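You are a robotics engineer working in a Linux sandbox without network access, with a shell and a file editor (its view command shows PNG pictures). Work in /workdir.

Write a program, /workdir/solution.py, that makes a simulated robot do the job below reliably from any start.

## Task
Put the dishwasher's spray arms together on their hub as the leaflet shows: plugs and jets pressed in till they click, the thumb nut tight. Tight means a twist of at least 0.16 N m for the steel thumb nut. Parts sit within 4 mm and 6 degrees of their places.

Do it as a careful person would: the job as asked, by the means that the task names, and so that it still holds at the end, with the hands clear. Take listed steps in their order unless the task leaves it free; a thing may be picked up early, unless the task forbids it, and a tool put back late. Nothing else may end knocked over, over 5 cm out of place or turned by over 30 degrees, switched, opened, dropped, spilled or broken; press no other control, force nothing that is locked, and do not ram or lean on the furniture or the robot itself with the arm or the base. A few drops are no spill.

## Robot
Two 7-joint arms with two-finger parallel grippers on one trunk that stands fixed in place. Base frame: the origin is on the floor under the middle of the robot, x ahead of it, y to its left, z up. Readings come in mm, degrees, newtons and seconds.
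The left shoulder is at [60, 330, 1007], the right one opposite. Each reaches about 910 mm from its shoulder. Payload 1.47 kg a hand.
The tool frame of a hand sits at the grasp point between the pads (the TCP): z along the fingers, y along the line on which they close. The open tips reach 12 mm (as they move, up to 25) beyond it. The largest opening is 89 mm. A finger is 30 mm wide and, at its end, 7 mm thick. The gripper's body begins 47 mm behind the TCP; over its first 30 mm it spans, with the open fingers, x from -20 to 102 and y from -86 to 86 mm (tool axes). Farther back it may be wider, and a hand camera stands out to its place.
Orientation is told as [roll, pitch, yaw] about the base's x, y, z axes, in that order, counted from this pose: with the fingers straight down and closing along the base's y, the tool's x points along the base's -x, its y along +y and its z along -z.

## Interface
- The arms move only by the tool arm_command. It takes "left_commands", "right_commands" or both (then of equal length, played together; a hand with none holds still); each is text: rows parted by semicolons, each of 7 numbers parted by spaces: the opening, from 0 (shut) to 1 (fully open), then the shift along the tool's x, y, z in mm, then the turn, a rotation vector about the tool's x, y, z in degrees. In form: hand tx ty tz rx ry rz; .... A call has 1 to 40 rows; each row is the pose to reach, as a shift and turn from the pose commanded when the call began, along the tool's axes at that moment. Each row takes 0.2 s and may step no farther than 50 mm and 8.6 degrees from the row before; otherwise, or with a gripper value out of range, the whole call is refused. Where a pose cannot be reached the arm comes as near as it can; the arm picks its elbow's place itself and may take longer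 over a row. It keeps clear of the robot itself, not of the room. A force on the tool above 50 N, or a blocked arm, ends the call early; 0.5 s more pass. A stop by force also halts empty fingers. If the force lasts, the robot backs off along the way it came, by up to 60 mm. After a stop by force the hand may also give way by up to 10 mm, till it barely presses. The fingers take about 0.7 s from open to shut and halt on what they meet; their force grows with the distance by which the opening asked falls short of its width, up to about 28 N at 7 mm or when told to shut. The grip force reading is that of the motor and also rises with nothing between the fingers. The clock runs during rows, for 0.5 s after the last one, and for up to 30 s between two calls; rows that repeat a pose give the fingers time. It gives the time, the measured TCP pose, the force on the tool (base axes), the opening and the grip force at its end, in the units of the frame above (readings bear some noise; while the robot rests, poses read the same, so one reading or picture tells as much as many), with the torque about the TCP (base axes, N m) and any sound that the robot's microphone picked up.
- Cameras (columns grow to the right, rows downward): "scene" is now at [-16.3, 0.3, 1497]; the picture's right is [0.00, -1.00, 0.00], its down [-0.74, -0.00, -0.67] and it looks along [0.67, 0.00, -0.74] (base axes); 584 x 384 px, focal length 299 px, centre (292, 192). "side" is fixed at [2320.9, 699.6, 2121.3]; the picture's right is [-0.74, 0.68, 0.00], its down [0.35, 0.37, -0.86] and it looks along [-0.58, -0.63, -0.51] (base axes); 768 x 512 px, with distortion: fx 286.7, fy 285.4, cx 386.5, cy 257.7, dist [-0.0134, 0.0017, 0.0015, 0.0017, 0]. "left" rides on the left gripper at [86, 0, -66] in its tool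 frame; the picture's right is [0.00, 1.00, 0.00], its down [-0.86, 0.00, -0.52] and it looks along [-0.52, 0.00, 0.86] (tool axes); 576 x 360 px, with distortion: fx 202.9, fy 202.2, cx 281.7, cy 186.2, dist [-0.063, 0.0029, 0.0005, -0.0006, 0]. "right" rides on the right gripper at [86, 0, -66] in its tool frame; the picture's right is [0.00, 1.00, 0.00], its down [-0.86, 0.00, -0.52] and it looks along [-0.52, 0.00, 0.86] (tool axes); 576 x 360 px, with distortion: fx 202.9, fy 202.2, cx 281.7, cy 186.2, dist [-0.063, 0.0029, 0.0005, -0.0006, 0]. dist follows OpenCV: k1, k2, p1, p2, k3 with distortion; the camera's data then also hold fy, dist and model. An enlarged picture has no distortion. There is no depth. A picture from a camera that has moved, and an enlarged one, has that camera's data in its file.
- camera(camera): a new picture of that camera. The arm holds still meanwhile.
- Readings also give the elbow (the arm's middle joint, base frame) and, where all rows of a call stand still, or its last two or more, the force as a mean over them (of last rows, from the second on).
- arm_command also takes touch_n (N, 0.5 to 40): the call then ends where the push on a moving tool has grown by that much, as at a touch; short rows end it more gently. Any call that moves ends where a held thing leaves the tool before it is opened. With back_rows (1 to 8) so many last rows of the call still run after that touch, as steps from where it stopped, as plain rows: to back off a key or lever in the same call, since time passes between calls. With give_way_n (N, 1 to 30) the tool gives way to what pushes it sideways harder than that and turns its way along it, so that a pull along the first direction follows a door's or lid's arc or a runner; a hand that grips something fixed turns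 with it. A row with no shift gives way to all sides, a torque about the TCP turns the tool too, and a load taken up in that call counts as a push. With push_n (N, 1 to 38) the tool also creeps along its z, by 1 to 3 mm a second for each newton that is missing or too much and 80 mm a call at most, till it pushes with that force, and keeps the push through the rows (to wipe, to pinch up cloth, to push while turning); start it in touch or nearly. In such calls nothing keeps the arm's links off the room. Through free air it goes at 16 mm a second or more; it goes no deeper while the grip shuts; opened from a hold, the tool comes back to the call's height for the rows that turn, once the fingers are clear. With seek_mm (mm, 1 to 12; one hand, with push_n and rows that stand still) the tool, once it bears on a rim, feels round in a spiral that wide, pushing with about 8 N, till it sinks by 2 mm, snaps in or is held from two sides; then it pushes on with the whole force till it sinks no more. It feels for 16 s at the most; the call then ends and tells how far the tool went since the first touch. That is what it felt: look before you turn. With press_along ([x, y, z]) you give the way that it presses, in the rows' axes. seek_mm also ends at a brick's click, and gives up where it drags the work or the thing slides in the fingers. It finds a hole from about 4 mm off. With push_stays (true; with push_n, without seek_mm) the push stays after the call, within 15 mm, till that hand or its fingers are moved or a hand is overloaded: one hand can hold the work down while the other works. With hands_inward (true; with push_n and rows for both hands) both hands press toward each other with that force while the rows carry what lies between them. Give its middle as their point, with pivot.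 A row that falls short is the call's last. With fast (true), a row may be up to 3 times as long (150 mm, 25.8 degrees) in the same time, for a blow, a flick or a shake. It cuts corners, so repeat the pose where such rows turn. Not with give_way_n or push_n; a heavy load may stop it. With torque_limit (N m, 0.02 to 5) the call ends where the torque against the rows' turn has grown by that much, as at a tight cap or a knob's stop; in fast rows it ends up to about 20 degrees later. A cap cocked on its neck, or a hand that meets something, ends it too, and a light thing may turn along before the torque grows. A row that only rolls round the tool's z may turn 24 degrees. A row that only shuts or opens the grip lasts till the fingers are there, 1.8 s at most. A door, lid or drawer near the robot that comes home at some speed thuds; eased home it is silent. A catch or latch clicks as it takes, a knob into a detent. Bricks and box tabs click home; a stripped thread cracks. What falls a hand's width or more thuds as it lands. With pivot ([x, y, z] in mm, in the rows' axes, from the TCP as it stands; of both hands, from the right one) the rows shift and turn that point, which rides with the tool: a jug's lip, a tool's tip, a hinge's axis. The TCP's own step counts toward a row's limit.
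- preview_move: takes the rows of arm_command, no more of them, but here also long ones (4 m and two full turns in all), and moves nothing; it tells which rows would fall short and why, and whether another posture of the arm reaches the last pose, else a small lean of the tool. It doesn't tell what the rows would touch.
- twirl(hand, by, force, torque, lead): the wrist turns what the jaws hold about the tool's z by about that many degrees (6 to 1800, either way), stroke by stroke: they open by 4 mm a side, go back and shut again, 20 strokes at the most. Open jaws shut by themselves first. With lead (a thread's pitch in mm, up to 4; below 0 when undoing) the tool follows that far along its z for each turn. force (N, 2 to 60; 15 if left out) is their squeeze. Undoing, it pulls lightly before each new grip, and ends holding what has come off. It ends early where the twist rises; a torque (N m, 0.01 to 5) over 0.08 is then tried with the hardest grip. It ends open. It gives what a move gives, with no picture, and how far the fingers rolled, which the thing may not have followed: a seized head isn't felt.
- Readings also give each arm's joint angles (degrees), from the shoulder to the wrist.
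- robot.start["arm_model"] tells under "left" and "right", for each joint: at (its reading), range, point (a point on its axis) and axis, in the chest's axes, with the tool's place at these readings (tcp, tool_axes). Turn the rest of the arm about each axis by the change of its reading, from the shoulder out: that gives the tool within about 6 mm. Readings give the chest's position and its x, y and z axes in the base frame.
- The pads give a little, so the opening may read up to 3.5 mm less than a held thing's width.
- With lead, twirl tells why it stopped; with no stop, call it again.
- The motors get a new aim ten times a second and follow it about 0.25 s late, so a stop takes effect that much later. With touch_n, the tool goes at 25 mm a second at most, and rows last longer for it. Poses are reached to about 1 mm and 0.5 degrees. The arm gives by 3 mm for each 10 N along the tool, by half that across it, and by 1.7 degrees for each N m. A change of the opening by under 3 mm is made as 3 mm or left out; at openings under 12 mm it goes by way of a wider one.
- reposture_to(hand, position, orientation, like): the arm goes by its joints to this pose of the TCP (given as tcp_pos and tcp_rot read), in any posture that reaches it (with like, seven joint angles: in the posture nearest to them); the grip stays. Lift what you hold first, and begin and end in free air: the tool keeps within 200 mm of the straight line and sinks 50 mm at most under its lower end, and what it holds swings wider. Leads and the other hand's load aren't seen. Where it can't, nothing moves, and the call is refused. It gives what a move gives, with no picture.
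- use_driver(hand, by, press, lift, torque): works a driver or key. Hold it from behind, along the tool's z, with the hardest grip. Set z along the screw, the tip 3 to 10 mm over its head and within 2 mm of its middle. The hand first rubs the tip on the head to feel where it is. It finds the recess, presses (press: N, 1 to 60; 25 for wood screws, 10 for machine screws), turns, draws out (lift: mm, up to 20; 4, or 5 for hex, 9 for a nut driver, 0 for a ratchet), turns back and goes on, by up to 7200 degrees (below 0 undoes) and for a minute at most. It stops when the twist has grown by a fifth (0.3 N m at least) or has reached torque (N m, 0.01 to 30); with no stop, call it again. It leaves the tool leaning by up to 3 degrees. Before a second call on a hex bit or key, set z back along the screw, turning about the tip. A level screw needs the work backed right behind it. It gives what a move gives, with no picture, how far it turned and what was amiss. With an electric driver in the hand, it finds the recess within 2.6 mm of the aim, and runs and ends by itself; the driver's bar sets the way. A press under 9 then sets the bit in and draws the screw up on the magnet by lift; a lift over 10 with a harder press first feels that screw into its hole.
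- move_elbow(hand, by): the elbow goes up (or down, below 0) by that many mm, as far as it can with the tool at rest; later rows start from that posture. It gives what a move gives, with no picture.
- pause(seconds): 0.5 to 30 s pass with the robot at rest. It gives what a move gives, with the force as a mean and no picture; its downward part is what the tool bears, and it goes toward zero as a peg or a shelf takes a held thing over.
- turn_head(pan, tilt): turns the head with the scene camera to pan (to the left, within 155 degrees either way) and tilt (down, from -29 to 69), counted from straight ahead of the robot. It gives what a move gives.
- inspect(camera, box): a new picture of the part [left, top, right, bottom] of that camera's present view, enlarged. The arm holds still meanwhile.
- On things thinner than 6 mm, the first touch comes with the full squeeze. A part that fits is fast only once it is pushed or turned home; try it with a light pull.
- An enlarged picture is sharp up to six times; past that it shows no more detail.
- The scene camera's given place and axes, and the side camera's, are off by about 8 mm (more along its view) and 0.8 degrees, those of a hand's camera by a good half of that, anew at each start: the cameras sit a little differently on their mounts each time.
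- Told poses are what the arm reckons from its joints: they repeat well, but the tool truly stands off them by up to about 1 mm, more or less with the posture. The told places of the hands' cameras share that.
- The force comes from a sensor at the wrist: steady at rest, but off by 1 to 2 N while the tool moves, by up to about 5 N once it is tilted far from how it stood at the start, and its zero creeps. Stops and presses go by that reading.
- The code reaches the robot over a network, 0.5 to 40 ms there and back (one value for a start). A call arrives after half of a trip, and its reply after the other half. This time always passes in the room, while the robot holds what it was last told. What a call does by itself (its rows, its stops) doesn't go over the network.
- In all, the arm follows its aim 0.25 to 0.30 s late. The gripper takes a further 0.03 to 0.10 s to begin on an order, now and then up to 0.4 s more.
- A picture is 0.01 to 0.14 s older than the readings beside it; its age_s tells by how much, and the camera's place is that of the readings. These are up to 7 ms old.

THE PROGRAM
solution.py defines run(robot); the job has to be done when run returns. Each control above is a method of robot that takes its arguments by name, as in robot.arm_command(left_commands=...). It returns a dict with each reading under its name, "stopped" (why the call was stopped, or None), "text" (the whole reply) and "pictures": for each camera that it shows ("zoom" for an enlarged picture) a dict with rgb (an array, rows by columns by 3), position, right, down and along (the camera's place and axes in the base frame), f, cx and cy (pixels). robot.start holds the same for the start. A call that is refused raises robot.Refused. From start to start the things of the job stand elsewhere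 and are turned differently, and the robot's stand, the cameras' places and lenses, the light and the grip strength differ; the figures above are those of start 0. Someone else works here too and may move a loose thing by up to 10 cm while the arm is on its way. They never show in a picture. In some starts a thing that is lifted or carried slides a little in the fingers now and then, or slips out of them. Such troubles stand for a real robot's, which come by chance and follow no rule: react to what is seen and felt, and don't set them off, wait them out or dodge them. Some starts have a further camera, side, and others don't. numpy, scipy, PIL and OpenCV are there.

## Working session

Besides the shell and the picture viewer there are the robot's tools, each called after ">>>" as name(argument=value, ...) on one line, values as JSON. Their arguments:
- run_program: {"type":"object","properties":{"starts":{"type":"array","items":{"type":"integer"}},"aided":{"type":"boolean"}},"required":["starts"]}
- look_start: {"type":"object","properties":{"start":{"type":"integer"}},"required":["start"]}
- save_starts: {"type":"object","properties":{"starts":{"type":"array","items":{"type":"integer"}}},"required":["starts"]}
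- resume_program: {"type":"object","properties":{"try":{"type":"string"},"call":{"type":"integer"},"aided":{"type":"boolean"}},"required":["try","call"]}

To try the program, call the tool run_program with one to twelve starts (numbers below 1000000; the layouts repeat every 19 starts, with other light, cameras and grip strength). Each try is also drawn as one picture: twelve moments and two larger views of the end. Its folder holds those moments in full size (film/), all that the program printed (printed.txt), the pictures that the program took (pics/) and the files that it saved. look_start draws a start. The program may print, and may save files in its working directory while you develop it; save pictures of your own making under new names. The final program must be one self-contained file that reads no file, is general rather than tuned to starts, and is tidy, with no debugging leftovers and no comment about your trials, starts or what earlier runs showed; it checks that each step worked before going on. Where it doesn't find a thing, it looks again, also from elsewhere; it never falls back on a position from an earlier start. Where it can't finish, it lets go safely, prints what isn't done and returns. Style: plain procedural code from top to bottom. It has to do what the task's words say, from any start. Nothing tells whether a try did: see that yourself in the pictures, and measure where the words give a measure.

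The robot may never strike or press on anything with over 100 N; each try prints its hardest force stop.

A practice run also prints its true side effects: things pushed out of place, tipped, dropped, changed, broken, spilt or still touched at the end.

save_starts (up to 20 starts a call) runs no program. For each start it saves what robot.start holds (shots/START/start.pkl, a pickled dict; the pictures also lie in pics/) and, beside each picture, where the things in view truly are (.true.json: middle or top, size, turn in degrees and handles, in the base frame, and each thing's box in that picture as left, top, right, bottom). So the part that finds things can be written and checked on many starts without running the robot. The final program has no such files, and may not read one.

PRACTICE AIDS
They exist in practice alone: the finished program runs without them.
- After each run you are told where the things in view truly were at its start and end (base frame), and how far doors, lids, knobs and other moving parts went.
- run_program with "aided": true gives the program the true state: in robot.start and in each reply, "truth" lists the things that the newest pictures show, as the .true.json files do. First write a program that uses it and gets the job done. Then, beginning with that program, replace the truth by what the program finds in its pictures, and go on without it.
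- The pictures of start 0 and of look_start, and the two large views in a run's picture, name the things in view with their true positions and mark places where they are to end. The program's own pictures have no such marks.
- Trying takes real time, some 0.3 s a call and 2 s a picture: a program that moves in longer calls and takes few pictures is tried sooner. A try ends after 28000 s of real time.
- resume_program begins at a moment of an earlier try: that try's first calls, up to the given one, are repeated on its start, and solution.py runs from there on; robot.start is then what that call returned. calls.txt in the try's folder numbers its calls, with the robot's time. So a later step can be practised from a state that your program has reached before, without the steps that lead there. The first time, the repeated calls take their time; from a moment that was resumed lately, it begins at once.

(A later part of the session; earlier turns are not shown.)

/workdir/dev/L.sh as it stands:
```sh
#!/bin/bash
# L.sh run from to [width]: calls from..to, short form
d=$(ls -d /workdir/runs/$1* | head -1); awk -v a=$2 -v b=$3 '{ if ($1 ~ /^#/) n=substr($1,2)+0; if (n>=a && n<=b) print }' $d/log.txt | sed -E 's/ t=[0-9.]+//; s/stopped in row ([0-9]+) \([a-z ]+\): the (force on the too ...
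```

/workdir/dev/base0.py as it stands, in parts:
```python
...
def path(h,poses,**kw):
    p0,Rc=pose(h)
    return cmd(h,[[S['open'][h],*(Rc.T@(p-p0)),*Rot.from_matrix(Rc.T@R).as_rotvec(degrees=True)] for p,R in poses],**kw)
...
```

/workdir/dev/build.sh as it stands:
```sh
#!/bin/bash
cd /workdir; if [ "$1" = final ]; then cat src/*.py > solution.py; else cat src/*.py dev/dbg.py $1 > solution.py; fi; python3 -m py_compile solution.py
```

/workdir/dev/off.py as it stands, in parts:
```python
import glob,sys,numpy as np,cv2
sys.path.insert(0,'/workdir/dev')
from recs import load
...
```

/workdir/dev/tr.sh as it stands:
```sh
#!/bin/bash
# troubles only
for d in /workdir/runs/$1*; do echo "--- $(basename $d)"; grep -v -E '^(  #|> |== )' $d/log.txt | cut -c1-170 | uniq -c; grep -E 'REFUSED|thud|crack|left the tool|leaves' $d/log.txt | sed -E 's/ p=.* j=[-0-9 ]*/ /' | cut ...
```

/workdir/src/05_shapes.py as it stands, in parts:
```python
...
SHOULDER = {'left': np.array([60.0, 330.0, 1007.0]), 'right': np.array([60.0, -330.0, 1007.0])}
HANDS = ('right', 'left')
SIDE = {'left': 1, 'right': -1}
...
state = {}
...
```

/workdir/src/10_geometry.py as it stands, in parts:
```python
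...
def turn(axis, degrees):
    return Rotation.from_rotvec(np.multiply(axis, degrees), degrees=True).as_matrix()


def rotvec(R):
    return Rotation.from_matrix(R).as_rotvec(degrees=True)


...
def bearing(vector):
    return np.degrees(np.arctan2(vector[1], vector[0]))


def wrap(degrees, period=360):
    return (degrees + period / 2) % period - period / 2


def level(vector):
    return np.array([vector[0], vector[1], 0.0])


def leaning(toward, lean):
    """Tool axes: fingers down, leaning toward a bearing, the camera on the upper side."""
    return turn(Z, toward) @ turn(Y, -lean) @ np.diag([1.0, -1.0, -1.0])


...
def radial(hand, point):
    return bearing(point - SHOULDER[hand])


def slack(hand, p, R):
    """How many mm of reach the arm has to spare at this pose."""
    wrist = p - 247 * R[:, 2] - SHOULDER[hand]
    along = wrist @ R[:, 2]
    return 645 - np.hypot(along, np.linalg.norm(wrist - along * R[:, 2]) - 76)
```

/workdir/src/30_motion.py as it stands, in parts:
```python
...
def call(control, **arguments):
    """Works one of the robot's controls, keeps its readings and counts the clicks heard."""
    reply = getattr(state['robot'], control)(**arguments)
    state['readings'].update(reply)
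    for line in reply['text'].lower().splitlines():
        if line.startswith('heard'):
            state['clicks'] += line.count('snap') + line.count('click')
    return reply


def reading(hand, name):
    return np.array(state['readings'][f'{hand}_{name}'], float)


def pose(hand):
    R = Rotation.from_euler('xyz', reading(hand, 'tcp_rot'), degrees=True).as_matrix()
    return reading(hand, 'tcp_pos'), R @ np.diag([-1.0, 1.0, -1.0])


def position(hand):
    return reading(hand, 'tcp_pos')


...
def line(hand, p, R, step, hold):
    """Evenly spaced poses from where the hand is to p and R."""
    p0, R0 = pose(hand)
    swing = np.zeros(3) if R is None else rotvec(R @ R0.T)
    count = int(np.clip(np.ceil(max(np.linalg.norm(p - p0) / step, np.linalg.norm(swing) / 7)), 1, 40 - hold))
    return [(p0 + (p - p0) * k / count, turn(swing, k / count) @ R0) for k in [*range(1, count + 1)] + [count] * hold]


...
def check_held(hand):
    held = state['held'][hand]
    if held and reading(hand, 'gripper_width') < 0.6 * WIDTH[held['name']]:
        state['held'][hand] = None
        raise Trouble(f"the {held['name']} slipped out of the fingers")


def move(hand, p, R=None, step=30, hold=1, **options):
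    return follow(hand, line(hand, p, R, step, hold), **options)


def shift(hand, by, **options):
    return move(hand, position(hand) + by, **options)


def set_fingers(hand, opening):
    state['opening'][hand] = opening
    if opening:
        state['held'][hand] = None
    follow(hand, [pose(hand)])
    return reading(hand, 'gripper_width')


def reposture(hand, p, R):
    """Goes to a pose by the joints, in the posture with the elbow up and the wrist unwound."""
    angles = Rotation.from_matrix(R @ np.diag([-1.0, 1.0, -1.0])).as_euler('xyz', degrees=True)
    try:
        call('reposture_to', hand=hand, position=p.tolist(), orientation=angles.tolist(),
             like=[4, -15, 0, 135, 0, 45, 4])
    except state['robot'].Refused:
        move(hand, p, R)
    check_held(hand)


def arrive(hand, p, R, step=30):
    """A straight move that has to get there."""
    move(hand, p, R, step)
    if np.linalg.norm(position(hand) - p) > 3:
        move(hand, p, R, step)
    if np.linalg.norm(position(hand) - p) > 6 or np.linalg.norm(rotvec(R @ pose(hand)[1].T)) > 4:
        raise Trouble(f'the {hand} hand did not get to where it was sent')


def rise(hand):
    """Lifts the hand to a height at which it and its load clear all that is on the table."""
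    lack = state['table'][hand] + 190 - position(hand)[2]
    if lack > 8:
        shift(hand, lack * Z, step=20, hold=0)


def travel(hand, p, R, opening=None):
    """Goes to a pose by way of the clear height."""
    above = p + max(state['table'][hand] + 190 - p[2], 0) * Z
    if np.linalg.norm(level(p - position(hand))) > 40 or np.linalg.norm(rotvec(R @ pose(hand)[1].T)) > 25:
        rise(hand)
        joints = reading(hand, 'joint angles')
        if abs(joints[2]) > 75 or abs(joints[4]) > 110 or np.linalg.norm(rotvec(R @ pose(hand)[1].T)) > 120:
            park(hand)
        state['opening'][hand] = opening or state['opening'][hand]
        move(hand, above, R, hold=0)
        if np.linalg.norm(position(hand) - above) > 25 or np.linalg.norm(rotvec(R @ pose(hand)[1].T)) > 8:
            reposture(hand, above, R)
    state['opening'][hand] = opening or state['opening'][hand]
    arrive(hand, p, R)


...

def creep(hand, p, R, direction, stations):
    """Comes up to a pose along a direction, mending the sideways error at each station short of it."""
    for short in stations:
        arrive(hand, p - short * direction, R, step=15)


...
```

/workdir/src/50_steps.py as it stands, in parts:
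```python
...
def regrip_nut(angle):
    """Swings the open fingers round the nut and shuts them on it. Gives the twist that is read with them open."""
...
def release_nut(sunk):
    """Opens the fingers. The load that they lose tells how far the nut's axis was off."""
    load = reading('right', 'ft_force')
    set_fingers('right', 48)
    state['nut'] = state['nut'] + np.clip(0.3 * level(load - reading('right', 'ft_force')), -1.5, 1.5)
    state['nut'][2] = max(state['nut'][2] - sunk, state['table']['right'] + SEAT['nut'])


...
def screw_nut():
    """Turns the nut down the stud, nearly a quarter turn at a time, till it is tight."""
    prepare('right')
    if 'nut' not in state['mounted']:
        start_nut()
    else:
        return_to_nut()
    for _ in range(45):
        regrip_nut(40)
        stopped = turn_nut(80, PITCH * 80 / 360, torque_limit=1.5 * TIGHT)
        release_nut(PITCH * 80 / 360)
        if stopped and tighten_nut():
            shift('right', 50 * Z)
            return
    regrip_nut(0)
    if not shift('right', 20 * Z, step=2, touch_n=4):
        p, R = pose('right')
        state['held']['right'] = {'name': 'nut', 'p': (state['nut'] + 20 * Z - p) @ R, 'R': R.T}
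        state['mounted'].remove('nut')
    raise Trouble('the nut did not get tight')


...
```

```bash
cd /workdir && python3 - <<'E'
import re
def sub(f,a,b,n=1):
    s=open(f).read(); assert s.count(a)>=1,(f,a); open(f,'w').write(s.replace(a,b) if n==0 else s.replace(a,b,n))
f='src/30_motion.py'
sub(f,"""    for line in reply['text'].lower().splitlines():
        if line.startswith('heard'):
            state['clicks'] += line.count('snap') + line.count('click')
""","""    for remark in reply['text'].lower().splitlines():
        if remark.startswith('heard'):
            state['clicks'] += remark.count('snap') + remark.count('click')
""")
sub(f,"like=[4, -15, 0, 135, 0, 45, 4])","like=[-SIDE[hand] * radial(hand, p - WRIST * R[:, 2]), 20, 0, 110, 0, 20, 0])")
s=open(f).read()
a=s.index('def travel'); b=s.index('def creep')
s=s[:a]+'''def cross(hand, p, R):
    """Rises and crosses the table by the joints, in legs so short that their arcs stay near the straight line."""
    rise(hand)
    p0, R0 = pose(hand)
    swing = rotvec(R @ R0.T)
    legs = 1 + int((np.linalg.norm(p - p0) + 3 * np.linalg.norm(swing)) / 350)
    for k in range(1, legs + 1):
        reposture(hand, p0 + (p - p0) * k / legs, turn(swing, k / legs) @ R0)


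def travel(hand, p, R, opening=None):
    """Goes to a pose by way of the clear height."""
    if np.linalg.norm(level(p - position(hand))) > 40 or np.linalg.norm(rotvec(R @ pose(hand)[1].T)) > 25:
        cross(hand, p + max(state['table'][hand] + CLEAR - p[2], 0) * Z, R)
    state['opening'][hand] = opening or state['opening'][hand]
    arrive(hand, p, R)


def park(hand):
    """Takes the hand out of the way, to its own side."""
    p, R = np.array([470.0, 430.0 * SIDE[hand], 980.0]), leaning(10 * SIDE[hand], 15)
    if np.linalg.norm(position(hand) - p) > 20:
        cross(hand, p, R)


'''+s[b:]
s=s.replace("state['table'][hand] + 190 - position","state['table'][hand] + CLEAR - position")
open(f,'w').write(s)
sub('src/10_geometry.py',"p - 247 * R[:, 2]","p - WRIST * R[:, 2]")
sub('src/05_shapes.py',"HANDS = (","WRIST = 247  # behind the TCP\nCLEAR = 190  # the height above the table at which the hands cross it\nHANDS = (")
f='src/50_steps.py'
sub(f,'''    """Opens the fingers. The load that they lose tells how far the nut's axis was off."""
    load = reading('right', 'ft_force')
    set_fingers('right', 48)
    state['nut'] = state['nut'] + np.clip(0.3 * level(load - reading('right', 'ft_force')), -1.5, 1.5)
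''','''    """Opens the fingers. The load that they lose tells which way the nut's axis was off."""
    load = reading('right', 'ft_force')
    set_fingers('right', 48)
    state['nut'] = state['nut'] + np.clip(0.06 * level(load - reading('right', 'ft_force')), -0.4, 0.4)
''')
sub(f,'''    regrip_nut(0)
    if not shift('right', 20 * Z, step=2, touch_n=4):
        p, R = pose('right')
''','''    regrip_nut(0)
    height = position('right')[2]
    if not shift('right', 20 * Z, step=2, touch_n=4) and position('right')[2] > height + 15:
        p, R = pose('right')
''')
E
python3 dev/lint.py; dev/build.sh
```

```text
unused top: {'run'}
long: [] lines 1349
```

>>> run_program(starts=[2,5,6,7], aided=true)

```text
start 2: the program ran to its end; ended at 860 s after 614 calls; force stops 0; side effects: none; picture: runs/028_start2/film.png
truly, at the start (base frame, mm): spray arm hub middle [770.0, 124.0, 805.0], turned -95.0 degrees; bearing ring middle [549.0, -192.0, 750.0], turned 15.0 degrees; thick wash arm middle [606.0, 225.0, 763.0], turned -92.0 degrees; thin rinse arm middle [536.0, 228.0, 762.0], turned -92.0 degrees; end plug middle [609.0, -178.0, 761.0], turned 15.0 degrees; end plug middle [627.0, -245.0, 761.0], turned -165.0 degrees; blue rinse jet middle [670.0, -161.0, 758.0], turned 15.0 degrees; blue rinse jet middle [741.0, -214.0, 758.0], turned 15.0 degrees; yellow rinse jet middle [688.0, -228.0, 758.0], turned 15.0 degrees; yellow rinse jet middle [723.0, -147.0, 758.0], turned 15.0 degrees; steel thumb nut middle [568.0, -263.0, 753.0], turned 15.0 degrees; spray arm tray middle [572.0, 227.0, 747.0], turned -92.0 degrees; jet tray middle [650.0, -203.0, 747.0], turned -75.0 degrees
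truly, at the end (base frame, mm): spray arm hub middle [742.0, 88.0, 805.0], turned -92.0 degrees; bearing ring middle [743.0, 88.0, 781.0], turned 23.0 degrees; thick wash arm middle [743.0, 88.0, 806.0], turned -92.0 degrees; thin rinse arm middle [743.0, 88.0, 843.0], turned -93.0 degrees; end plug middle [750.0, 297.0, 806.0], turned 178.0 degrees; end plug middle [737.0, -121.0, 806.0], turned -2.0 degrees; blue rinse jet middle [752.0, 258.0, 859.0], turned 11.0 degrees; blue rinse jet middle [734.0, -82.0, 859.0], turned -10.0 degrees; yellow rinse jet middle [747.0, 168.0, 859.0], turned 9.0 degrees; yellow rinse jet middle [739.0, 8.0, 859.0], turned -15.0 degrees; steel thumb nut middle [742.0, 88.0, 871.0], turned -2.0 degrees; spray arm tray middle [572.0, 227.0, 747.0], turned -92.0 degrees; jet tray middle [650.0, -203.0, 747.0], turned -75.0 degrees

start 5: the program ran to its end; ended at 138 s after 115 calls; force stops 0; side effects: none; picture: runs/028_start5/film.png
truly, at the start (base frame, mm): spray arm hub middle [768.0, 110.0, 805.0], turned -97.0 degrees; bearing ring middle [595.0, -185.0, 750.0], turned 0.0 degrees; thick wash arm middle [606.0, 211.0, 763.0], turned -93.0 degrees; thin rinse arm middle [536.0, 214.0, 762.0], turned -93.0 degrees; end plug middle [657.0, -188.0, 761.0], turned -1.0 degrees; end plug middle [656.0, -257.0, 761.0], turned 180.0 degrees; blue rinse jet middle [720.0, -188.0, 758.0], turned 0.0 degrees; blue rinse jet middle [774.0, -258.0, 758.0], turned 0.0 degrees; yellow rinse jet middle [719.0, -258.0, 758.0], turned 0.0 degrees; yellow rinse jet middle [775.0, -188.0, 758.0], turned 0.0 degrees; steel thumb nut middle [594.0, -259.0, 753.0], turned 0.0 degrees; jet tray middle [690.0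, -222.0, 747.0], turned -90.0 degrees; spray arm tray middle [572.0, 213.0, 747.0], turned -93.0 degrees
truly, at the end (base frame, mm): spray arm hub middle [741.0, 87.0, 805.0], turned -96.0 degrees; bearing ring middle [594.0, -185.0, 750.0], turned 0.0 degrees; thick wash arm middle [606.0, 211.0, 763.0], turned -93.0 degrees; thin rinse arm middle [536.0, 214.0, 762.0], turned -93.0 degrees; end plug middle [657.0, -188.0, 761.0], turned -1.0 degrees; end plug middle [657.0, -257.0, 761.0], turned 180.0 degrees; blue rinse jet middle [720.0, -188.0, 758.0], turned 0.0 degrees; blue rinse jet middle [774.0, -258.0, 758.0], turned 0.0 degrees; yellow rinse jet middle [719.0, -258.0, 758.0], turned 0.0 degrees; yellow rinse jet middle [775.0, -188.0, 758.0], turned 0.0 degrees; steel thumb nut middle [594.0, -259.0, 753.0], turned 0.0 degrees; spray arm tray middle [572.0, 213.0, 747.0], turned -93.0 degrees; jet tray middle [690.0, -222.0, 747.0], turned -90.0 degrees

start 6: the program ran to its end; ended at 851 s after 628 calls; force stops 0; side effects: none; picture: runs/028_start6/film.png
truly, at the start (base frame, mm): spray arm hub middle [759.0, 129.0, 805.0], turned -87.0 degrees; bearing ring middle [553.0, -102.0, 750.0], turned -4.0 degrees; thick wash arm middle [603.0, 240.0, 763.0], turned -92.0 degrees; thin rinse arm middle [533.0, 243.0, 762.0], turned -92.0 degrees; end plug middle [615.0, -109.0, 761.0], turned -4.0 degrees; end plug middle [610.0, -178.0, 761.0], turned 176.0 degrees; blue rinse jet middle [677.0, -113.0, 758.0], turned -4.0 degrees; blue rinse jet middle [727.0, -187.0, 758.0], turned -4.0 degrees; yellow rinse jet middle [672.0, -183.0, 758.0], turned -4.0 degrees; yellow rinse jet middle [732.0, -117.0, 758.0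], turned -4.0 degrees; steel thumb nut middle [548.0, -176.0, 753.0], turned -4.0 degrees; spray arm tray middle [569.0, 242.0, 747.0], turned -92.0 degrees; jet tray middle [645.0, -146.0, 747.0], turned -94.0 degrees
truly, at the end (base frame, mm): spray arm hub middle [729.0, 91.0, 805.0], turned -93.0 degrees; bearing ring middle [729.0, 91.0, 781.0], turned 0.0 degrees; thick wash arm middle [730.0, 91.0, 806.0], turned -92.0 degrees; thin rinse arm middle [730.0, 91.0, 843.0], turned -92.0 degrees; end plug middle [736.0, 300.0, 806.0], turned 178.0 degrees; end plug middle [724.0, -118.0, 806.0], turned -2.0 degrees; blue rinse jet middle [723.0, -79.0, 859.0], turned -39.0 degrees; blue rinse jet middle [736.0, 261.0, 859.0], turned -5.0 degrees; yellow rinse jet middle [733.0, 171.0, 859.0], turned -19.0 degrees; yellow rinse jet middle [727.0, 11.0, 859.0], turned -36.0 degrees; steel thumb nut middle [729.0, 91.0, 871.0], turned -28.0 degrees; spray arm tray middle [569.0, 242.0, 747.0], turned -92.0 degrees; jet tray middle [646.0, -146.0, 747.0], turned -94.0 degrees

start 7: the program ran to its end; ended at 141 s after 114 calls; force stops 0; side effects: none; picture: runs/028_start7/film.png
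truly, at the start (base frame, mm): spray arm hub middle [758.0, 145.0, 805.0], turned -91.0 degrees; bearing ring middle [595.0, -177.0, 750.0], turned -3.0 degrees; thick wash arm middle [606.0, 164.0, 763.0], turned -89.0 degrees; thin rinse arm middle [536.0, 162.0, 762.0], turned -89.0 degrees; end plug middle [657.0, -183.0, 761.0], turned -3.0 degrees; end plug middle [652.0, -252.0, 761.0], turned 177.0 degrees; blue rinse jet middle [719.0, -186.0, 758.0], turned -3.0 degrees; blue rinse jet middle [770.0, -259.0, 758.0], turned -3.0 degrees; yellow rinse jet middle [715.0, -256.0, 758.0], turned -3.0 degrees; yellow rinse jet middle [774.0, -190.0, 758.0], turned -3.0 degrees; steel thumb nut middle [590.0, -251.0, 753.0], turned -3.0 degrees; spray arm tray middle [572.0, 163.0, 747.0], turned -89.0 degrees; jet tray middle [687.0, -220.0, 747.0], turned -93.0 degrees
truly, at the end (base frame, mm): spray arm hub middle [739.0, 87.0, 805.0], turned -92.0 degrees; bearing ring middle [594.0, -175.0, 750.0], turned -1.0 degrees; thick wash arm middle [606.0, 164.0, 763.0], turned -89.0 degrees; thin rinse arm middle [536.0, 162.0, 762.0], turned -89.0 degrees; end plug middle [657.0, -183.0, 761.0], turned -3.0 degrees; end plug middle [652.0, -252.0, 761.0], turned 177.0 degrees; blue rinse jet middle [719.0, -186.0, 758.0], turned -3.0 degrees; blue rinse jet middle [770.0, -259.0, 758.0], turned -3.0 degrees; yellow rinse jet middle [715.0, -256.0, 758.0], turned -3.0 degrees; yellow rinse jet middle [774.0, -189.0, 758.0], turned -3.0 degrees; steel thumb nut middle [590.0, -251.0, 753.0], turned -3.0 degrees; spray arm tray middle [572.0, 163.0, 747.0], turned -89.0 degrees; jet tray middle [687.0, -219.0, 747.0], turned -93.0 degrees
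```

```bash
cd /workdir && dev/tr.sh 028; J=1 dev/L.sh 028_start5 68 116 230 | sed -E 's/F=[^w]* w=/w=/' | head -60
```

```text
--- 028_start2
      1 !! moved spray arm hub [770.0, 124.0, 805.0] [742.0, 88.0, 805.0] -92.0
== end # 614 cpu 20
--- 028_start5
      1 !! moved spray arm hub [768.0, 110.0, 805.0] [741.0, 87.0, 805.0] -96.0
      7 the bearing ring: the right hand did not get to where it was sent
      1 Not done: the bearing ring, the thick arm, the plugs, the thin arm, the right blue jet, the left blue jet, the right yellow jet, the left yellow jet, the thumb nut, linin
  #91 reposture_to REFUSED it found no way there; nothing moved
  #107 reposture_to REFUSED it found no way there; nothing moved
== end # 115 cpu 6
--- 028_start6
      1 !! moved spray arm hub [759.0, 129.0, 805.0] [729.0, 91.0, 805.0] -93.0
== end # 628 cpu 20
--- 028_start7
      1 !! moved spray arm hub [758.0, 145.0, 805.0] [739.0, 87.0, 805.0] -92.0
      7 the bearing ring: the right hand did not get to where it was sent
      1 Not done: the bearing ring, the thick arm, the plugs, the thin arm, the right blue jet, the left blue jet, the right yellow jet, the left yellow jet, the thumb nut, linin
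  #90 reposture_to REFUSED it found no way there; nothing moved
  #106 reposture_to REFUSED it found no way there; nothing moved
== end # 114 cpu 6
  #68 l p=730.6 90.8 818.6 r=0.5 39.3 162.5 w=15.7 j=23 41 -3 102 9 -3 -5  
  #69 l p=730.5 90.8 818.6 r=0.3 39.4 162.7 w=15.7 j=24 41 -3 103 9 -3 -4  
  #70 l p=730.5 90.7 818.7 r=0.2 39.4 162.8 w=15.7 j=24 41 -4 103 9 -3 -4  
  #71 l p=731.6 92.7 821.8 r=-0.4 39.6 162.9 w=45.6 j=26 41 -5 103 9 -3 -4  
  #72 l p=688.2 106.8 968.7 r=-0.4 39.6 162.9 w=45.6 j=33 18 -13 112 5 11 -0  
!! moved spray arm hub [768.0, 110.0, 805.0] [741.0, 87.0, 805.0] -96.0
> 28 see_hub left q=[0.67, 0.78] True [740.7  87.1 739.3] err=[-0.3  0.1 -1.2] tyaw=-96.0 tilt=0
  #75 l p=578.6 268.5 974.4 r=1.7 27.4 177.3 w=45.6 j=15 -6 -8 133 -2 25 5 reposture_to 
  #76 l p=470.7 429.2 979.9 r=0.2 14.9 -169.9 w=45.6 j=-14 -20 0 139 2 46 -5 reposture_to 
  #77 r p=570.2 -198.8 1009.9 r=0.3 32.8 180 w=88.8 j=5 -9 11 132 -16 26 29 reposture_to 
  #78 r p=570 -200.6 1010.4 r=-0.4 33.3 179.9 w=88.8 j=5 -10 11 133 -16 25 28  
> 30 examine right ring 14 q=[0.93] [ 594.6 -184.3  747.9] z=[0. 0. 1.] yaw=0.0 err=[-0.4  0.7 -2.1] tyaw=0.0 tilt=0
  #81 r p=588.8 -186 857.1 r=0 39.5 -164.9 w=58.1 j=52 23 -51 132 -67 -23 68  
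> 31 examine right ring 14 q=[0.94] [ 595.6 -184.6  747.6] z=[0. 0. 1.] yaw=0.0 err=[ 0.6  0.4 -2.4] tyaw=0.0 tilt=0
  #83 r p=591.5 -186.3 806.8 r=0 40.3 -164.6 w=58.1 j=55 37 -53 134 -51 -34 59  
> 32 examine right ring 6 q=[0.95] [ 595.8 -184.8  747.2] z=[0. 0. 1.] yaw=0.0 err=[ 0.8  0.2 -2.8] tyaw=0.0 tilt=0
  #85 r p=589.8 -186.5 793.8 r=0 40.3 -164.6 w=58.1 j=55 39 -53 134 -48 -37 58  
  #86 r p=591.5 -185.5 772.3 r=0.4 39.9 -164.8 w=58.1 j=54 44 -51 133 -44 -38 58  
  #87 r p=591.7 -186.3 772 r=-0.1 39.7 -165.2 w=38.3 j=54 43 -50 133 -45 -38 58  
  #88 r p=591.6 -186.5 796.8 r=-0.1 39.7 -165.2 w=38.3 j=53 37 -51 134 -49 -34 58  
> 33 see_held right q=[0.73] ring mid=[-11.7   1.   21.7] pitch=39.8 err=[ 0.6 -0.2 -2.4] tyaw=0.0 tilt=0
  #90 r p=591.3 -186.3 927.7 r=0 39.7 -165.1 w=38.3 j=61 20 -62 116 -117 -25 120  
  #91 reposture_to REFUSED it found no way there; nothing moved
  #92 r p=688.6 45.6 926.5 r=0 40 -149.6 w=38.3 j=41 70 -64 28 -111 -58 163  right hand out of reach, approached as far as the arm can: row 9 (row 9: the arm is stretched; short by 15.0 mm and 1.0 degrees)
  #93 r p=687.3 46.9 926.5 r=0.1 39.9 -149.5 w=38.3 j=41 70 -65 28 -109 -58 162  right hand out of reach, approached as far as the arm can: row 1 (row 1: the arm is stretched; short by 14.0 mm and 1.0 degrees)
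  #94 r p=687.3 47 926.7 r=0.1 40 -149.5 w=38.3 j=41 70 -65 28 -109 -58 162  right hand out of reach, approached as far as the arm can: row 1 (row 1: the arm is stretched; short by 13.0 mm and 1.0 degrees)
the bearing ring: the right hand did not get to where it was sent
  #95 r p=687.2 48.4 926.5 r=0 40 -149 w=38.3 j=41 70 -65 28 -109 -58 162  right hand out of reach, approached as far as the arm can: row 1 (row 1: the arm is stretched; short by 13.0 mm and 1.0 degrees)
  #96 r p=687.2 48.4 926.5 r=0.1 40 -149 w=38.3 j=41 70 -65 28 -109 -58 162  right hand out of reach, approached as far as the arm can: row 1 (row 1: the arm is stretched; short by 12.0 mm and 1.0 degrees)
the bearing ring: the right hand did not get to where it was sent
  #97 r p=687.5 49.3 925.6 r=0.1 40.1 -149 w=38.3 j=41 71 -66 27 -108 -58 162  right hand out of reach, approached as far as the arm can: row 1 (row 1: the arm is stretched; short by 12.0 mm and 1.0 degrees)
  #98 r p=687.4 49.4 925.6 r=0 40.1 -149 w=38.3 j=41 71 -66 27 -108 -58 162  right hand out of reach, approached as far as the arm can: row 1 (row 1: the arm is stretched; short by 12.0 mm and 1.0 degrees)
the bearing ring: the right hand did not get to where it was sent
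  #99 r p=687.4 49.5 925.6 r=0 40.1 -149 w=38.3 j=41 71 -66 27 -108 -58 162  right hand out of reach, approached as far as the arm can: row 1 (row 1: the arm is stretched; short by 12.0 mm and 1.0 degrees)
  #100 r p=687.4 49.5 925.6 r=0 40.1 -149 w=38.3 j=41 71 -66 27 -108 -58 162  right hand out of reach, approached as far as the arm can: row 1 (row 1: the arm is stretched; short by 11.0 mm and 1.0 degrees)
the bearing ring: the right hand did not get to where it was sent
  #101 r p=687.4 49.5 925.6 r=0 40.1 -149 w=38.3 j=41 71 -66 27 -108 -58 162  right hand out of reach, approached as far as the arm can: row 1 (row 1: the arm is stretched; short by 11.0 mm and 1.0 degrees)
  #102 r p=687.4 49.5 925.6 r=0 40.1 -149 w=38.3 j=41 71 -66 27 -108 -58 162  right hand out of reach, approached as far as the arm can: row 1 (row 1: the arm is stretched; short by 11.0 mm and 1.0 degrees)
the bearing ring: the right hand did not get to where it was sent
  #103 r p=687.4 49.5 925.6 r=0 40.1 -149 w=38.3 j=41 71 -66 27 -108 -58 162  right hand out of reach, approached as far as the arm can: row 1 (row 1: the arm is stretched; short by 11.0 mm and 1.0 degrees)
  #104 r p=687.4 49.5 925.6 r=0 40.1 -149 w=38.3 j=41 71 -66 27 -108 -58 162  right hand out of reach, approached as far as the arm can: row 1 (row 1: the arm is stretched; short by 11.0 mm and 1.0 degrees)
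the bearing ring: the right hand did not get to where it was sent
  #105 r p=687.4 49.5 925.6 r=0 40.1 -149 w=38.3 j=41 71 -66 27 -108 -58 162  right hand out of reach, approached as far as the arm can: row 1 (row 1: the arm is stretched; short by 11.0 mm and 1.0 degrees)
  #106 r p=687.4 49.5 925.6 r=0 40.1 -149 w=38.3 j=41 71 -66 27 -108 -58 162  right hand out of reach, approached as far as the arm can: row 1 (row 1: the arm is stretched; short by 11.0 mm and 1.0 degrees)
the bearing ring: the right hand did not get to where it was sent
Not done: the bearing ring, the thick arm, the plugs, the thin arm, the right blue jet, the left blue jet, the right yellow jet, the left yellow jet, the thumb nut, lining the arms up
== clearing the hands # 106 cpu 5
  #107 reposture_to REFUSED it found no way there; nothing moved
  #108 r p=591.2 -186 927.3 r=0 39.8 -165.1 w=38.3 j=66 23 -69 118 -109 -28 114  
  #109 r p=591.7 -186.8 817.4 r=-0.5 39.8 -165.4 w=38.3 j=56 35 -55 133 -56 -33 65  
  #110 r p=591.8 -185.8 773.1 r=-0.1 39.3 -165.3 w=38.3 j=56 45 -54 132 -48 -39 63  STOP18 force on the tool changed
  #111 r p=591.8 -185.8 773 r=-0.1 39.3 -165.3 w=54.8 j=56 45 -54 132 -48 -39 63  
  #112 r p=591.3 -186.7 818.2 r=-0.1 39.3 -165.3 w=54.8 j=56 34 -55 133 -58 -32 65  
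  #113 r p=590.9 -186.5 927.4 r=0.1 39.5 -165.2 w=54.8 j=63 21 -64 116 -115 -26 119  
  #114 r p=530.3 -308.1 953.8 r=-1.5 27.2 -178.2 w=54.8 j=-13 -14 16 144 12 22 -9 reposture_to 
  #115 r p=469.7 -429.8 980.3 r=0.1 15.1 170.1 w=54.8 j=-15 -20 1 140 2 46 -5 reposture_to 
== end # 115 cpu 6
```

```bash
cd /workdir && for s in 2 6; do echo "--- $s"; J=1 dev/L.sh 028_start$s 1 2000 400 | grep -E '^  #' | sed -E 's/F=[^w]* w=/w=/' | awk '{ if ($0 ~ /reposture_to/ && prev[$2] !~ /reposture_to/) {split(prev[$2],a,"j="); split(a[2],j," "); if (j[3]>25||j[3]<-25||j[5]>45||j[5]<-45) {print prev[$2]; print "   ->" $0}} prev[$2]=$0}' | cut -c1-130; done; n=$(grep '== the thumb nut' runs/028_start2/log.txt | sed -E 's/.*# ([0-9]+).*/\1/'); for s in 2 6; do awk '/== the thumb nut/{f=1} /== lining/{f=0} f' runs/028_start$s/log.txt | grep -E 'w=3[234]' | sed -E 's/.* F=([^T]*) T=.*/\1/' | awk '{printf "%.0f ", sqrt(($1+0.5)^2+($2-0.5)^2)}'; echo; done
```

```text
--- 2
  #84 r p=542.7 -193.4 928.7 r=0.3 39.9 -164 w=40.0 j=-88 27 98 141 -86 18 65  
   ->  #85 r p=695.8 59.5 928.4 r=0 40 -148.4 w=40.0 j=31 35 0 93 -0 12 -0 reposture_to 
  #125 l p=606.3 221.2 931.4 r=-0.3 25.1 87.2 w=48.0 j=-56 42 73 103 -18 60 -74  
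   ->  #126 l p=678.2 104.4 942.7 r=0.1 25.8 121.7 w=48.0 j=-13 29 34 96 2 40 -44 reposture_to 
  #140 l p=734.8 98.9 930.9 r=-0.4 25.6 121 w=63.7 j=-7 41 30 78 -2 46 -44  
   ->  #141 l p=652.8 119.5 965.7 r=-0.1 42.2 160.6 w=63.7 j=10 12 9 123 -12 3 10 reposture_to 
  #164 r p=630.8 -257.2 928.9 r=-0.3 -0.2 -75.4 w=33.6 j=-44 44 71 91 -43 76 -71  
   ->  #165 r p=737.7 -215.3 927.9 r=21.3 1.2 -66.6 w=33.6 j=-39 56 72 85 -57 57 -76 reposture_to 
  #179 r p=808.6 -128.4 928.2 r=43.1 -1.3 -60.2 w=49.9 j=-30 66 69 78 -76 34 -71  
   ->  #180 r p=688.9 -164.1 969 r=33.6 26.8 -112.5 w=49.9 j=2 15 11 117 -26 7 -23 reposture_to 
  #196 r p=605.3 -165.1 928 r=0.3 -0.2 -74.7 w=33.6 j=-35 41 70 94 -40 73 -63  
   ->  #197 r p=603.3 27.9 928.1 r=21.4 1.4 -67 w=33.6 j=2 28 38 99 -31 40 -59 reposture_to 
  #234 r p=840 -184 928.3 r=45.1 4.4 -54.5 w=0.0 j=-34 78 80 69 -68 40 -94  
   ->  #235 r p=716.6 -265.1 944.7 r=35.3 20.2 -96.9 w=0.0 j=-45 30 52 112 -38 12 -48 reposture_to 
  #239 l p=581.6 358.1 930.9 r=0.3 24.9 120.8 w=0.0 j=-81 22 75 120 3 44 -70  
   ->  #240 l p=525.5 394.1 955.6 r=1.9 20.1 156.2 w=0.0 j=25 -11 -36 134 10 40 -43 reposture_to 
  #260 l p=535.7 226.3 930.1 r=0 25 87.5 w=35.8 j=-73 27 82 120 -2 53 -83  
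   ->  #261 l p=679.3 107.2 942.1 r=-0.3 25.3 121 w=35.8 j=-20 32 44 95 -7 41 -39 reposture_to 
  #274 l p=733.4 100 937.4 r=0.2 25.2 121.1 w=51.5 j=-12 43 39 77 -10 48 -39  
   ->  #275 l p=652.7 120.1 966.3 r=0.1 42.2 160.4 w=51.5 j=10 12 9 123 -8 3 6 reposture_to 
  #606 l p=719.4 248.6 923.9 r=-21.5 23.6 79.4 w=26.2 j=-50 54 70 93 -34 45 -76  
   ->  #607 l p=687.3 183.9 944.5 r=-15.4 36 116.6 w=26.2 j=-42 29 56 114 -10 15 -46 reposture_to 
--- 6
  #131 l p=602.1 236.6 929.5 r=-0.1 25.1 87.2 w=47.9 j=-59 42 74 104 -18 60 -75  
   ->  #132 l p=666.2 106.2 942.8 r=0.1 26 121.8 w=47.9 j=-14 26 34 99 4 39 -46 reposture_to 
  #146 l p=721 101.6 930.1 r=0.1 26 121.9 w=63.7 j=-8 38 31 84 -0 44 -44  
   ->  #147 l p=639.1 123.7 964.8 r=-0.1 42 160.3 w=63.7 j=5 10 13 126 -13 3 11 reposture_to 
  #171 r p=615.9 -97.1 926.9 r=-0.1 0.1 -94.3 w=33.1 j=-9 34 42 85 -24 70 -49  
   ->  #172 r p=599.9 60.9 926.7 r=21.5 3.8 -75.9 w=33.1 j=3 33 42 94 -39 44 -43 reposture_to 
  #206 r p=609.6 -191.7 927.5 r=0 0 -94.3 w=33.1 j=-31 32 57 96 -29 68 -53  
   ->  #207 r p=720.8 -181.8 927.3 r=21.4 3.1 -75.7 w=33.1 j=-32 44 58 91 -45 47 -66 reposture_to 
  #221 r p=805.2 -123.8 927.4 r=43.1 -0.6 -57.3 w=49.0 j=-31 68 71 79 -75 35 -75  
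   ->  #222 r p=826.3 -185.7 927.3 r=45.2 4.3 -52.9 w=49.0 j=-37 83 87 73 -76 44 -92 reposture_to 
  #243 r p=832.2 -170.9 927.1 r=45.1 4.1 -53.1 w=0.0 j=-34 80 84 70 -73 42 -92  
   ->  #244 r p=711.5 -256.6 944.3 r=35.8 20.1 -95.5 w=0.0 j=-44 28 50 114 -34 10 -52 reposture_to 
  #248 l p=560.8 355.5 930.1 r=-0.2 25.3 122.7 w=0.0 j=-85 10 76 125 20 44 -81  
   ->  #249 l p=470 430.2 979.7 r=-0.1 15.1 -170 w=0.0 j=-15 -20 1 140 2 45 -5 reposture_to 
  #268 l p=533 240.9 929.8 r=-0.3 24.5 87.3 w=36.0 j=-76 26 83 121 -2 54 -85  
   ->  #269 l p=665.1 107 940.7 r=-0.1 25.1 122.6 w=36.0 j=-13 26 34 100 3 39 -44 reposture_to 
  #283 l p=721 101.4 936 r=-0.2 25.2 122.7 w=52.6 j=-7 37 30 83 -1 45 -42  
   ->  #284 l p=639.2 123.7 965.1 r=0.2 42.2 160.5 w=52.6 j=4 10 14 126 -14 2 11 reposture_to 
  #474 r p=543.4 -178.5 927.3 r=0.1 39.9 -162.8 w=33.5 j=-87 18 97 140 -80 10 63  
   ->  #475 r p=623.3 -68.2 927.7 r=-0.2 39.9 -140.4 w=33.5 j=-9 17 36 123 19 5 -36 reposture_to 
  #606 l p=710 344.7 930.4 r=-21.6 23.2 78.7 w=48.2 j=21 34 -40 90 59 64 -137  
   ->  #607 l p=674.3 233.4 947.6 r=-15.9 35.7 115.7 w=48.2 j=-48 23 57 118 10 17 -66 reposture_to 
  #620 l p=705.2 252.5 923.2 r=-21.9 23.5 79.3 w=26.3 j=-54 52 71 98 -33 42 -77  
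   ->  #621 l p=672.8 188.5 943.7 r=-15.8 36.2 116.6 w=26.3 j=-38 22 51 118 10 13 -61 reposture_to 
0 1 1 0 0 0 0 0 0 0 0 0 4 0 4 1 1 1 4 1 4 1 2 2 2 2 1 1 3 0 4 2 5 0 2 1 1 3 2 3 1 2 2 1 1 1 2 1 4 0 1 1 1 1 2 1 4 2 1 3 2 1 2 
0 1 1 1 1 1 1 1 1 1 1 1 1 2 1 1 1 1 3 3 1 1 3 1 1 1 1 1 1 2 3 2 1 1 3 1 1 1 3 1 3 1 1 3 1 3 0 1 1 2 1 3 0 1 3 1 1 1 1 1 1 2 2 2 2 
```

```bash
cd /workdir && J=1 dev/L.sh 028_start2 148 236 400 | grep -E '^  #' | sed -E 's/F=[^w]* w=/w=/' | cut -c1-125 | awk 'NR<22 || /reposture|heard|block/'
```

```text
  #148 l p=470 429.6 980.2 r=0.2 15.1 -169.9 w=63.7 j=-14 -20 0 140 2 45 -5 reposture_to 
  #149 r p=571 -198.6 1009.9 r=0.3 32.9 -179.9 w=56.0 j=5 -9 11 132 -17 26 29 reposture_to 
  #150 r p=569 -201.6 1010.1 r=-0.3 32.9 179.7 w=89.0 j=5 -10 10 133 -15 26 28  
  #153 r p=600 -229.4 969.2 r=8.5 16.3 -125.1 w=89.0 j=-14 4 24 118 6 41 -49 reposture_to 
  #154 r p=630.7 -257.6 928.6 r=0.1 0.2 -74.9 w=89.0 j=-45 45 72 92 -44 76 -72 reposture_to 
  #155 r p=629.5 -256.5 858.2 r=-0.2 -0.3 -74.9 w=51.8 j=-43 48 66 97 -48 68 -69  
  #157 r p=630.9 -257.9 808.8 r=0.1 0.1 -74.9 w=51.8 j=-42 52 63 98 -52 63 -67  
  #159 r p=629.7 -257.2 796.3 r=0.1 0.1 -75.4 w=51.8 j=-41 53 62 99 -53 62 -66  
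  #160 r p=629.9 -256.6 774 r=0.1 0.1 -75.4 w=51.8 j=-40 55 59 99 -54 60 -65  
  #161 r p=630 -257.1 774.2 r=0.1 -0.3 -75.4 w=33.6 j=-40 55 59 99 -55 60 -65  
  #162 r p=629.8 -257 798.7 r=0.1 -0.3 -75.4 w=33.6 j=-41 52 61 99 -52 62 -66  
  #164 r p=630.8 -257.2 928.9 r=-0.3 -0.2 -75.4 w=33.6 j=-44 44 71 91 -43 76 -71  
  #165 r p=737.7 -215.3 927.9 r=21.3 1.2 -66.6 w=33.6 j=-39 56 72 85 -57 57 -76 reposture_to 
  #166 r p=845 -172.8 928.8 r=43.2 -0.7 -58.3 w=33.6 j=-30 73 74 68 -72 39 -86 reposture_to 
  #167 r p=844.7 -173.8 862.2 r=43.2 -0.7 -58.3 w=33.6 j=-29 78 68 69 -74 32 -84  
  #169 r p=835.2 -152.9 850.9 r=42.3 -0.7 -59.9 w=33.6 j=-28 77 67 70 -79 32 -77  
  #170 r p=865 -136.7 815.1 r=43.3 -0.7 -60.3 w=33.6 j=-19 84 66 56 -78 31 -83  
  #171 r p=858.9 -125.5 814.2 r=42.9 -0.5 -59.8 w=33.6 j=-18 84 66 57 -78 31 -81  
  #173 r p=857.9 -122.4 815.4 r=43.1 -1.2 -60.3 w=33.6 j=-18 83 65 58 -79 30 -79  
  #174 r p=856.4 -120.2 814.8 r=42.9 -0.5 -60.3 w=33.6 j=-18 83 65 58 -78 30 -79  
  #175 r p=854.7 -116.8 815.7 r=43.1 -1.2 -60.3 w=33.6 j=-18 82 64 59 -79 30 -78  
  #180 r p=688.9 -164.1 969 r=33.6 26.8 -112.5 w=49.9 j=2 15 11 117 -26 7 -23 reposture_to 
  #181 r p=569.8 -199.3 1010 r=0 33.2 179.8 w=49.9 j=7 -9 9 133 -17 25 30 reposture_to 
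  #185 r p=587.4 -182.4 969.1 r=8.7 16 -124.8 w=89.0 j=-18 4 33 119 2 40 -41 reposture_to 
  #186 r p=605.3 -165.1 928.8 r=0.1 0.2 -74.7 w=89.0 j=-35 41 70 94 -40 73 -64 reposture_to 
  #197 r p=603.3 27.9 928.1 r=21.4 1.4 -67 w=33.6 j=2 28 38 99 -31 40 -59 reposture_to 
  #198 r p=601.5 220.9 928.6 r=43.1 -0.1 -59 w=33.6 j=47 40 -1 83 -34 17 -46 reposture_to 
  #212 r p=706.8 29.8 928.7 r=43.8 2.2 -56.3 w=49.9 j=-5 42 38 93 -53 13 -60 reposture_to 
  #213 r p=832.2 -188.8 928.2 r=45 4.1 -54.3 w=49.9 j=-36 79 82 72 -71 41 -92 reposture_to 
  #220 l p=526.4 394.3 955 r=1.6 20.2 155.8 w=63.7 j=25 -11 -36 134 10 40 -43 reposture_to 
  #221 l p=583.4 359.2 930.6 r=0.2 25 120.7 w=63.7 j=-81 23 75 120 1 44 -69 reposture_to 
  #230 l p=619.1 300.6 819 r=0.5 23.9 121.7 w=0.0 j=-52 35 52 118 -11 28 -58  heard: snap
  #230 r p=849.7 -128.1 822 r=45.2 3.6 -56.1 w=0.0 j=-24 87 73 61 -77 31 -88  heard: snap
  #231 l p=620 301.1 818.2 r=0.7 23.4 122 w=0.0 j=-51 35 51 118 -11 29 -57  heard: snap
  #231 r p=848.1 -127.6 823.4 r=45.2 3.3 -56.7 w=0.0 j=-24 86 72 62 -78 31 -86  heard: snap
  #235 r p=716.6 -265.1 944.7 r=35.3 20.2 -96.9 w=0.0 j=-45 30 52 112 -38 12 -48 reposture_to 
  #236 r p=593 -347.8 962.2 r=16.6 24.8 -144.1 w=0.0 j=27 -4 -29 134 -1 20 -34 reposture_to 
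```

```bash
cd /workdir && cat > dev/ed.py <<'E'
def sub(f,a,b):
    f='/workdir/src/'+f; s=open(f).read(); assert s.count(a)==1,(f,s.count(a),a); open(f,'w').write(s.replace(a,b))
def between(f,a,b,new):
    f='/workdir/src/'+f; s=open(f).read(); i=s.index(a); j=s.index(b,i+1) if b else len(s); open(f,'w').write(s[:i]+new+s[j:])
E
python3 - <<'E'
import sys; sys.path.insert(0,'/workdir/dev')
from ed import *
between('30_motion.py','def reposture','def arrive','''def reposture(hand, p, R):
    """Goes to a pose by the joints, in the posture with the elbow up and the wrist unwound.

    Long straight moves would wind the arm up, where they pass near a singular posture."""
    angles = Rotation.from_matrix(R @ np.diag([-1.0, 1.0, -1.0])).as_euler('xyz', degrees=True)
    toward = radial(hand, p - WRIST * R[:, 2])
    like = [-SIDE[hand] * toward, 20, 0, 110, 0, 25, SIDE[hand] * np.clip(wrap(bearing(R[:, 0]) - toward), -170, 170)]
    for _ in range(2):
        try:
            call('reposture_to', hand=hand, position=p.tolist(), orientation=angles.tolist(), like=like)
            break
        except state['robot'].Refused:
            call('move_elbow', hand=hand, by=120)
    else:
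        move(hand, p, R)
    check_held(hand)


''')
sub('30_motion.py','''    state['opening'][hand] = opening or state['opening'][hand]
    arrive(hand, p, R)
''','''    if np.linalg.norm(p - position(hand)) > 50:
        reposture(hand, p, R)
    state['opening'][hand] = opening or state['opening'][hand]
    arrive(hand, p, R)
''')
E
python3 dev/lint.py; dev/build.sh
```

```text
unused top: {'run'}
long: [] lines 1358
```

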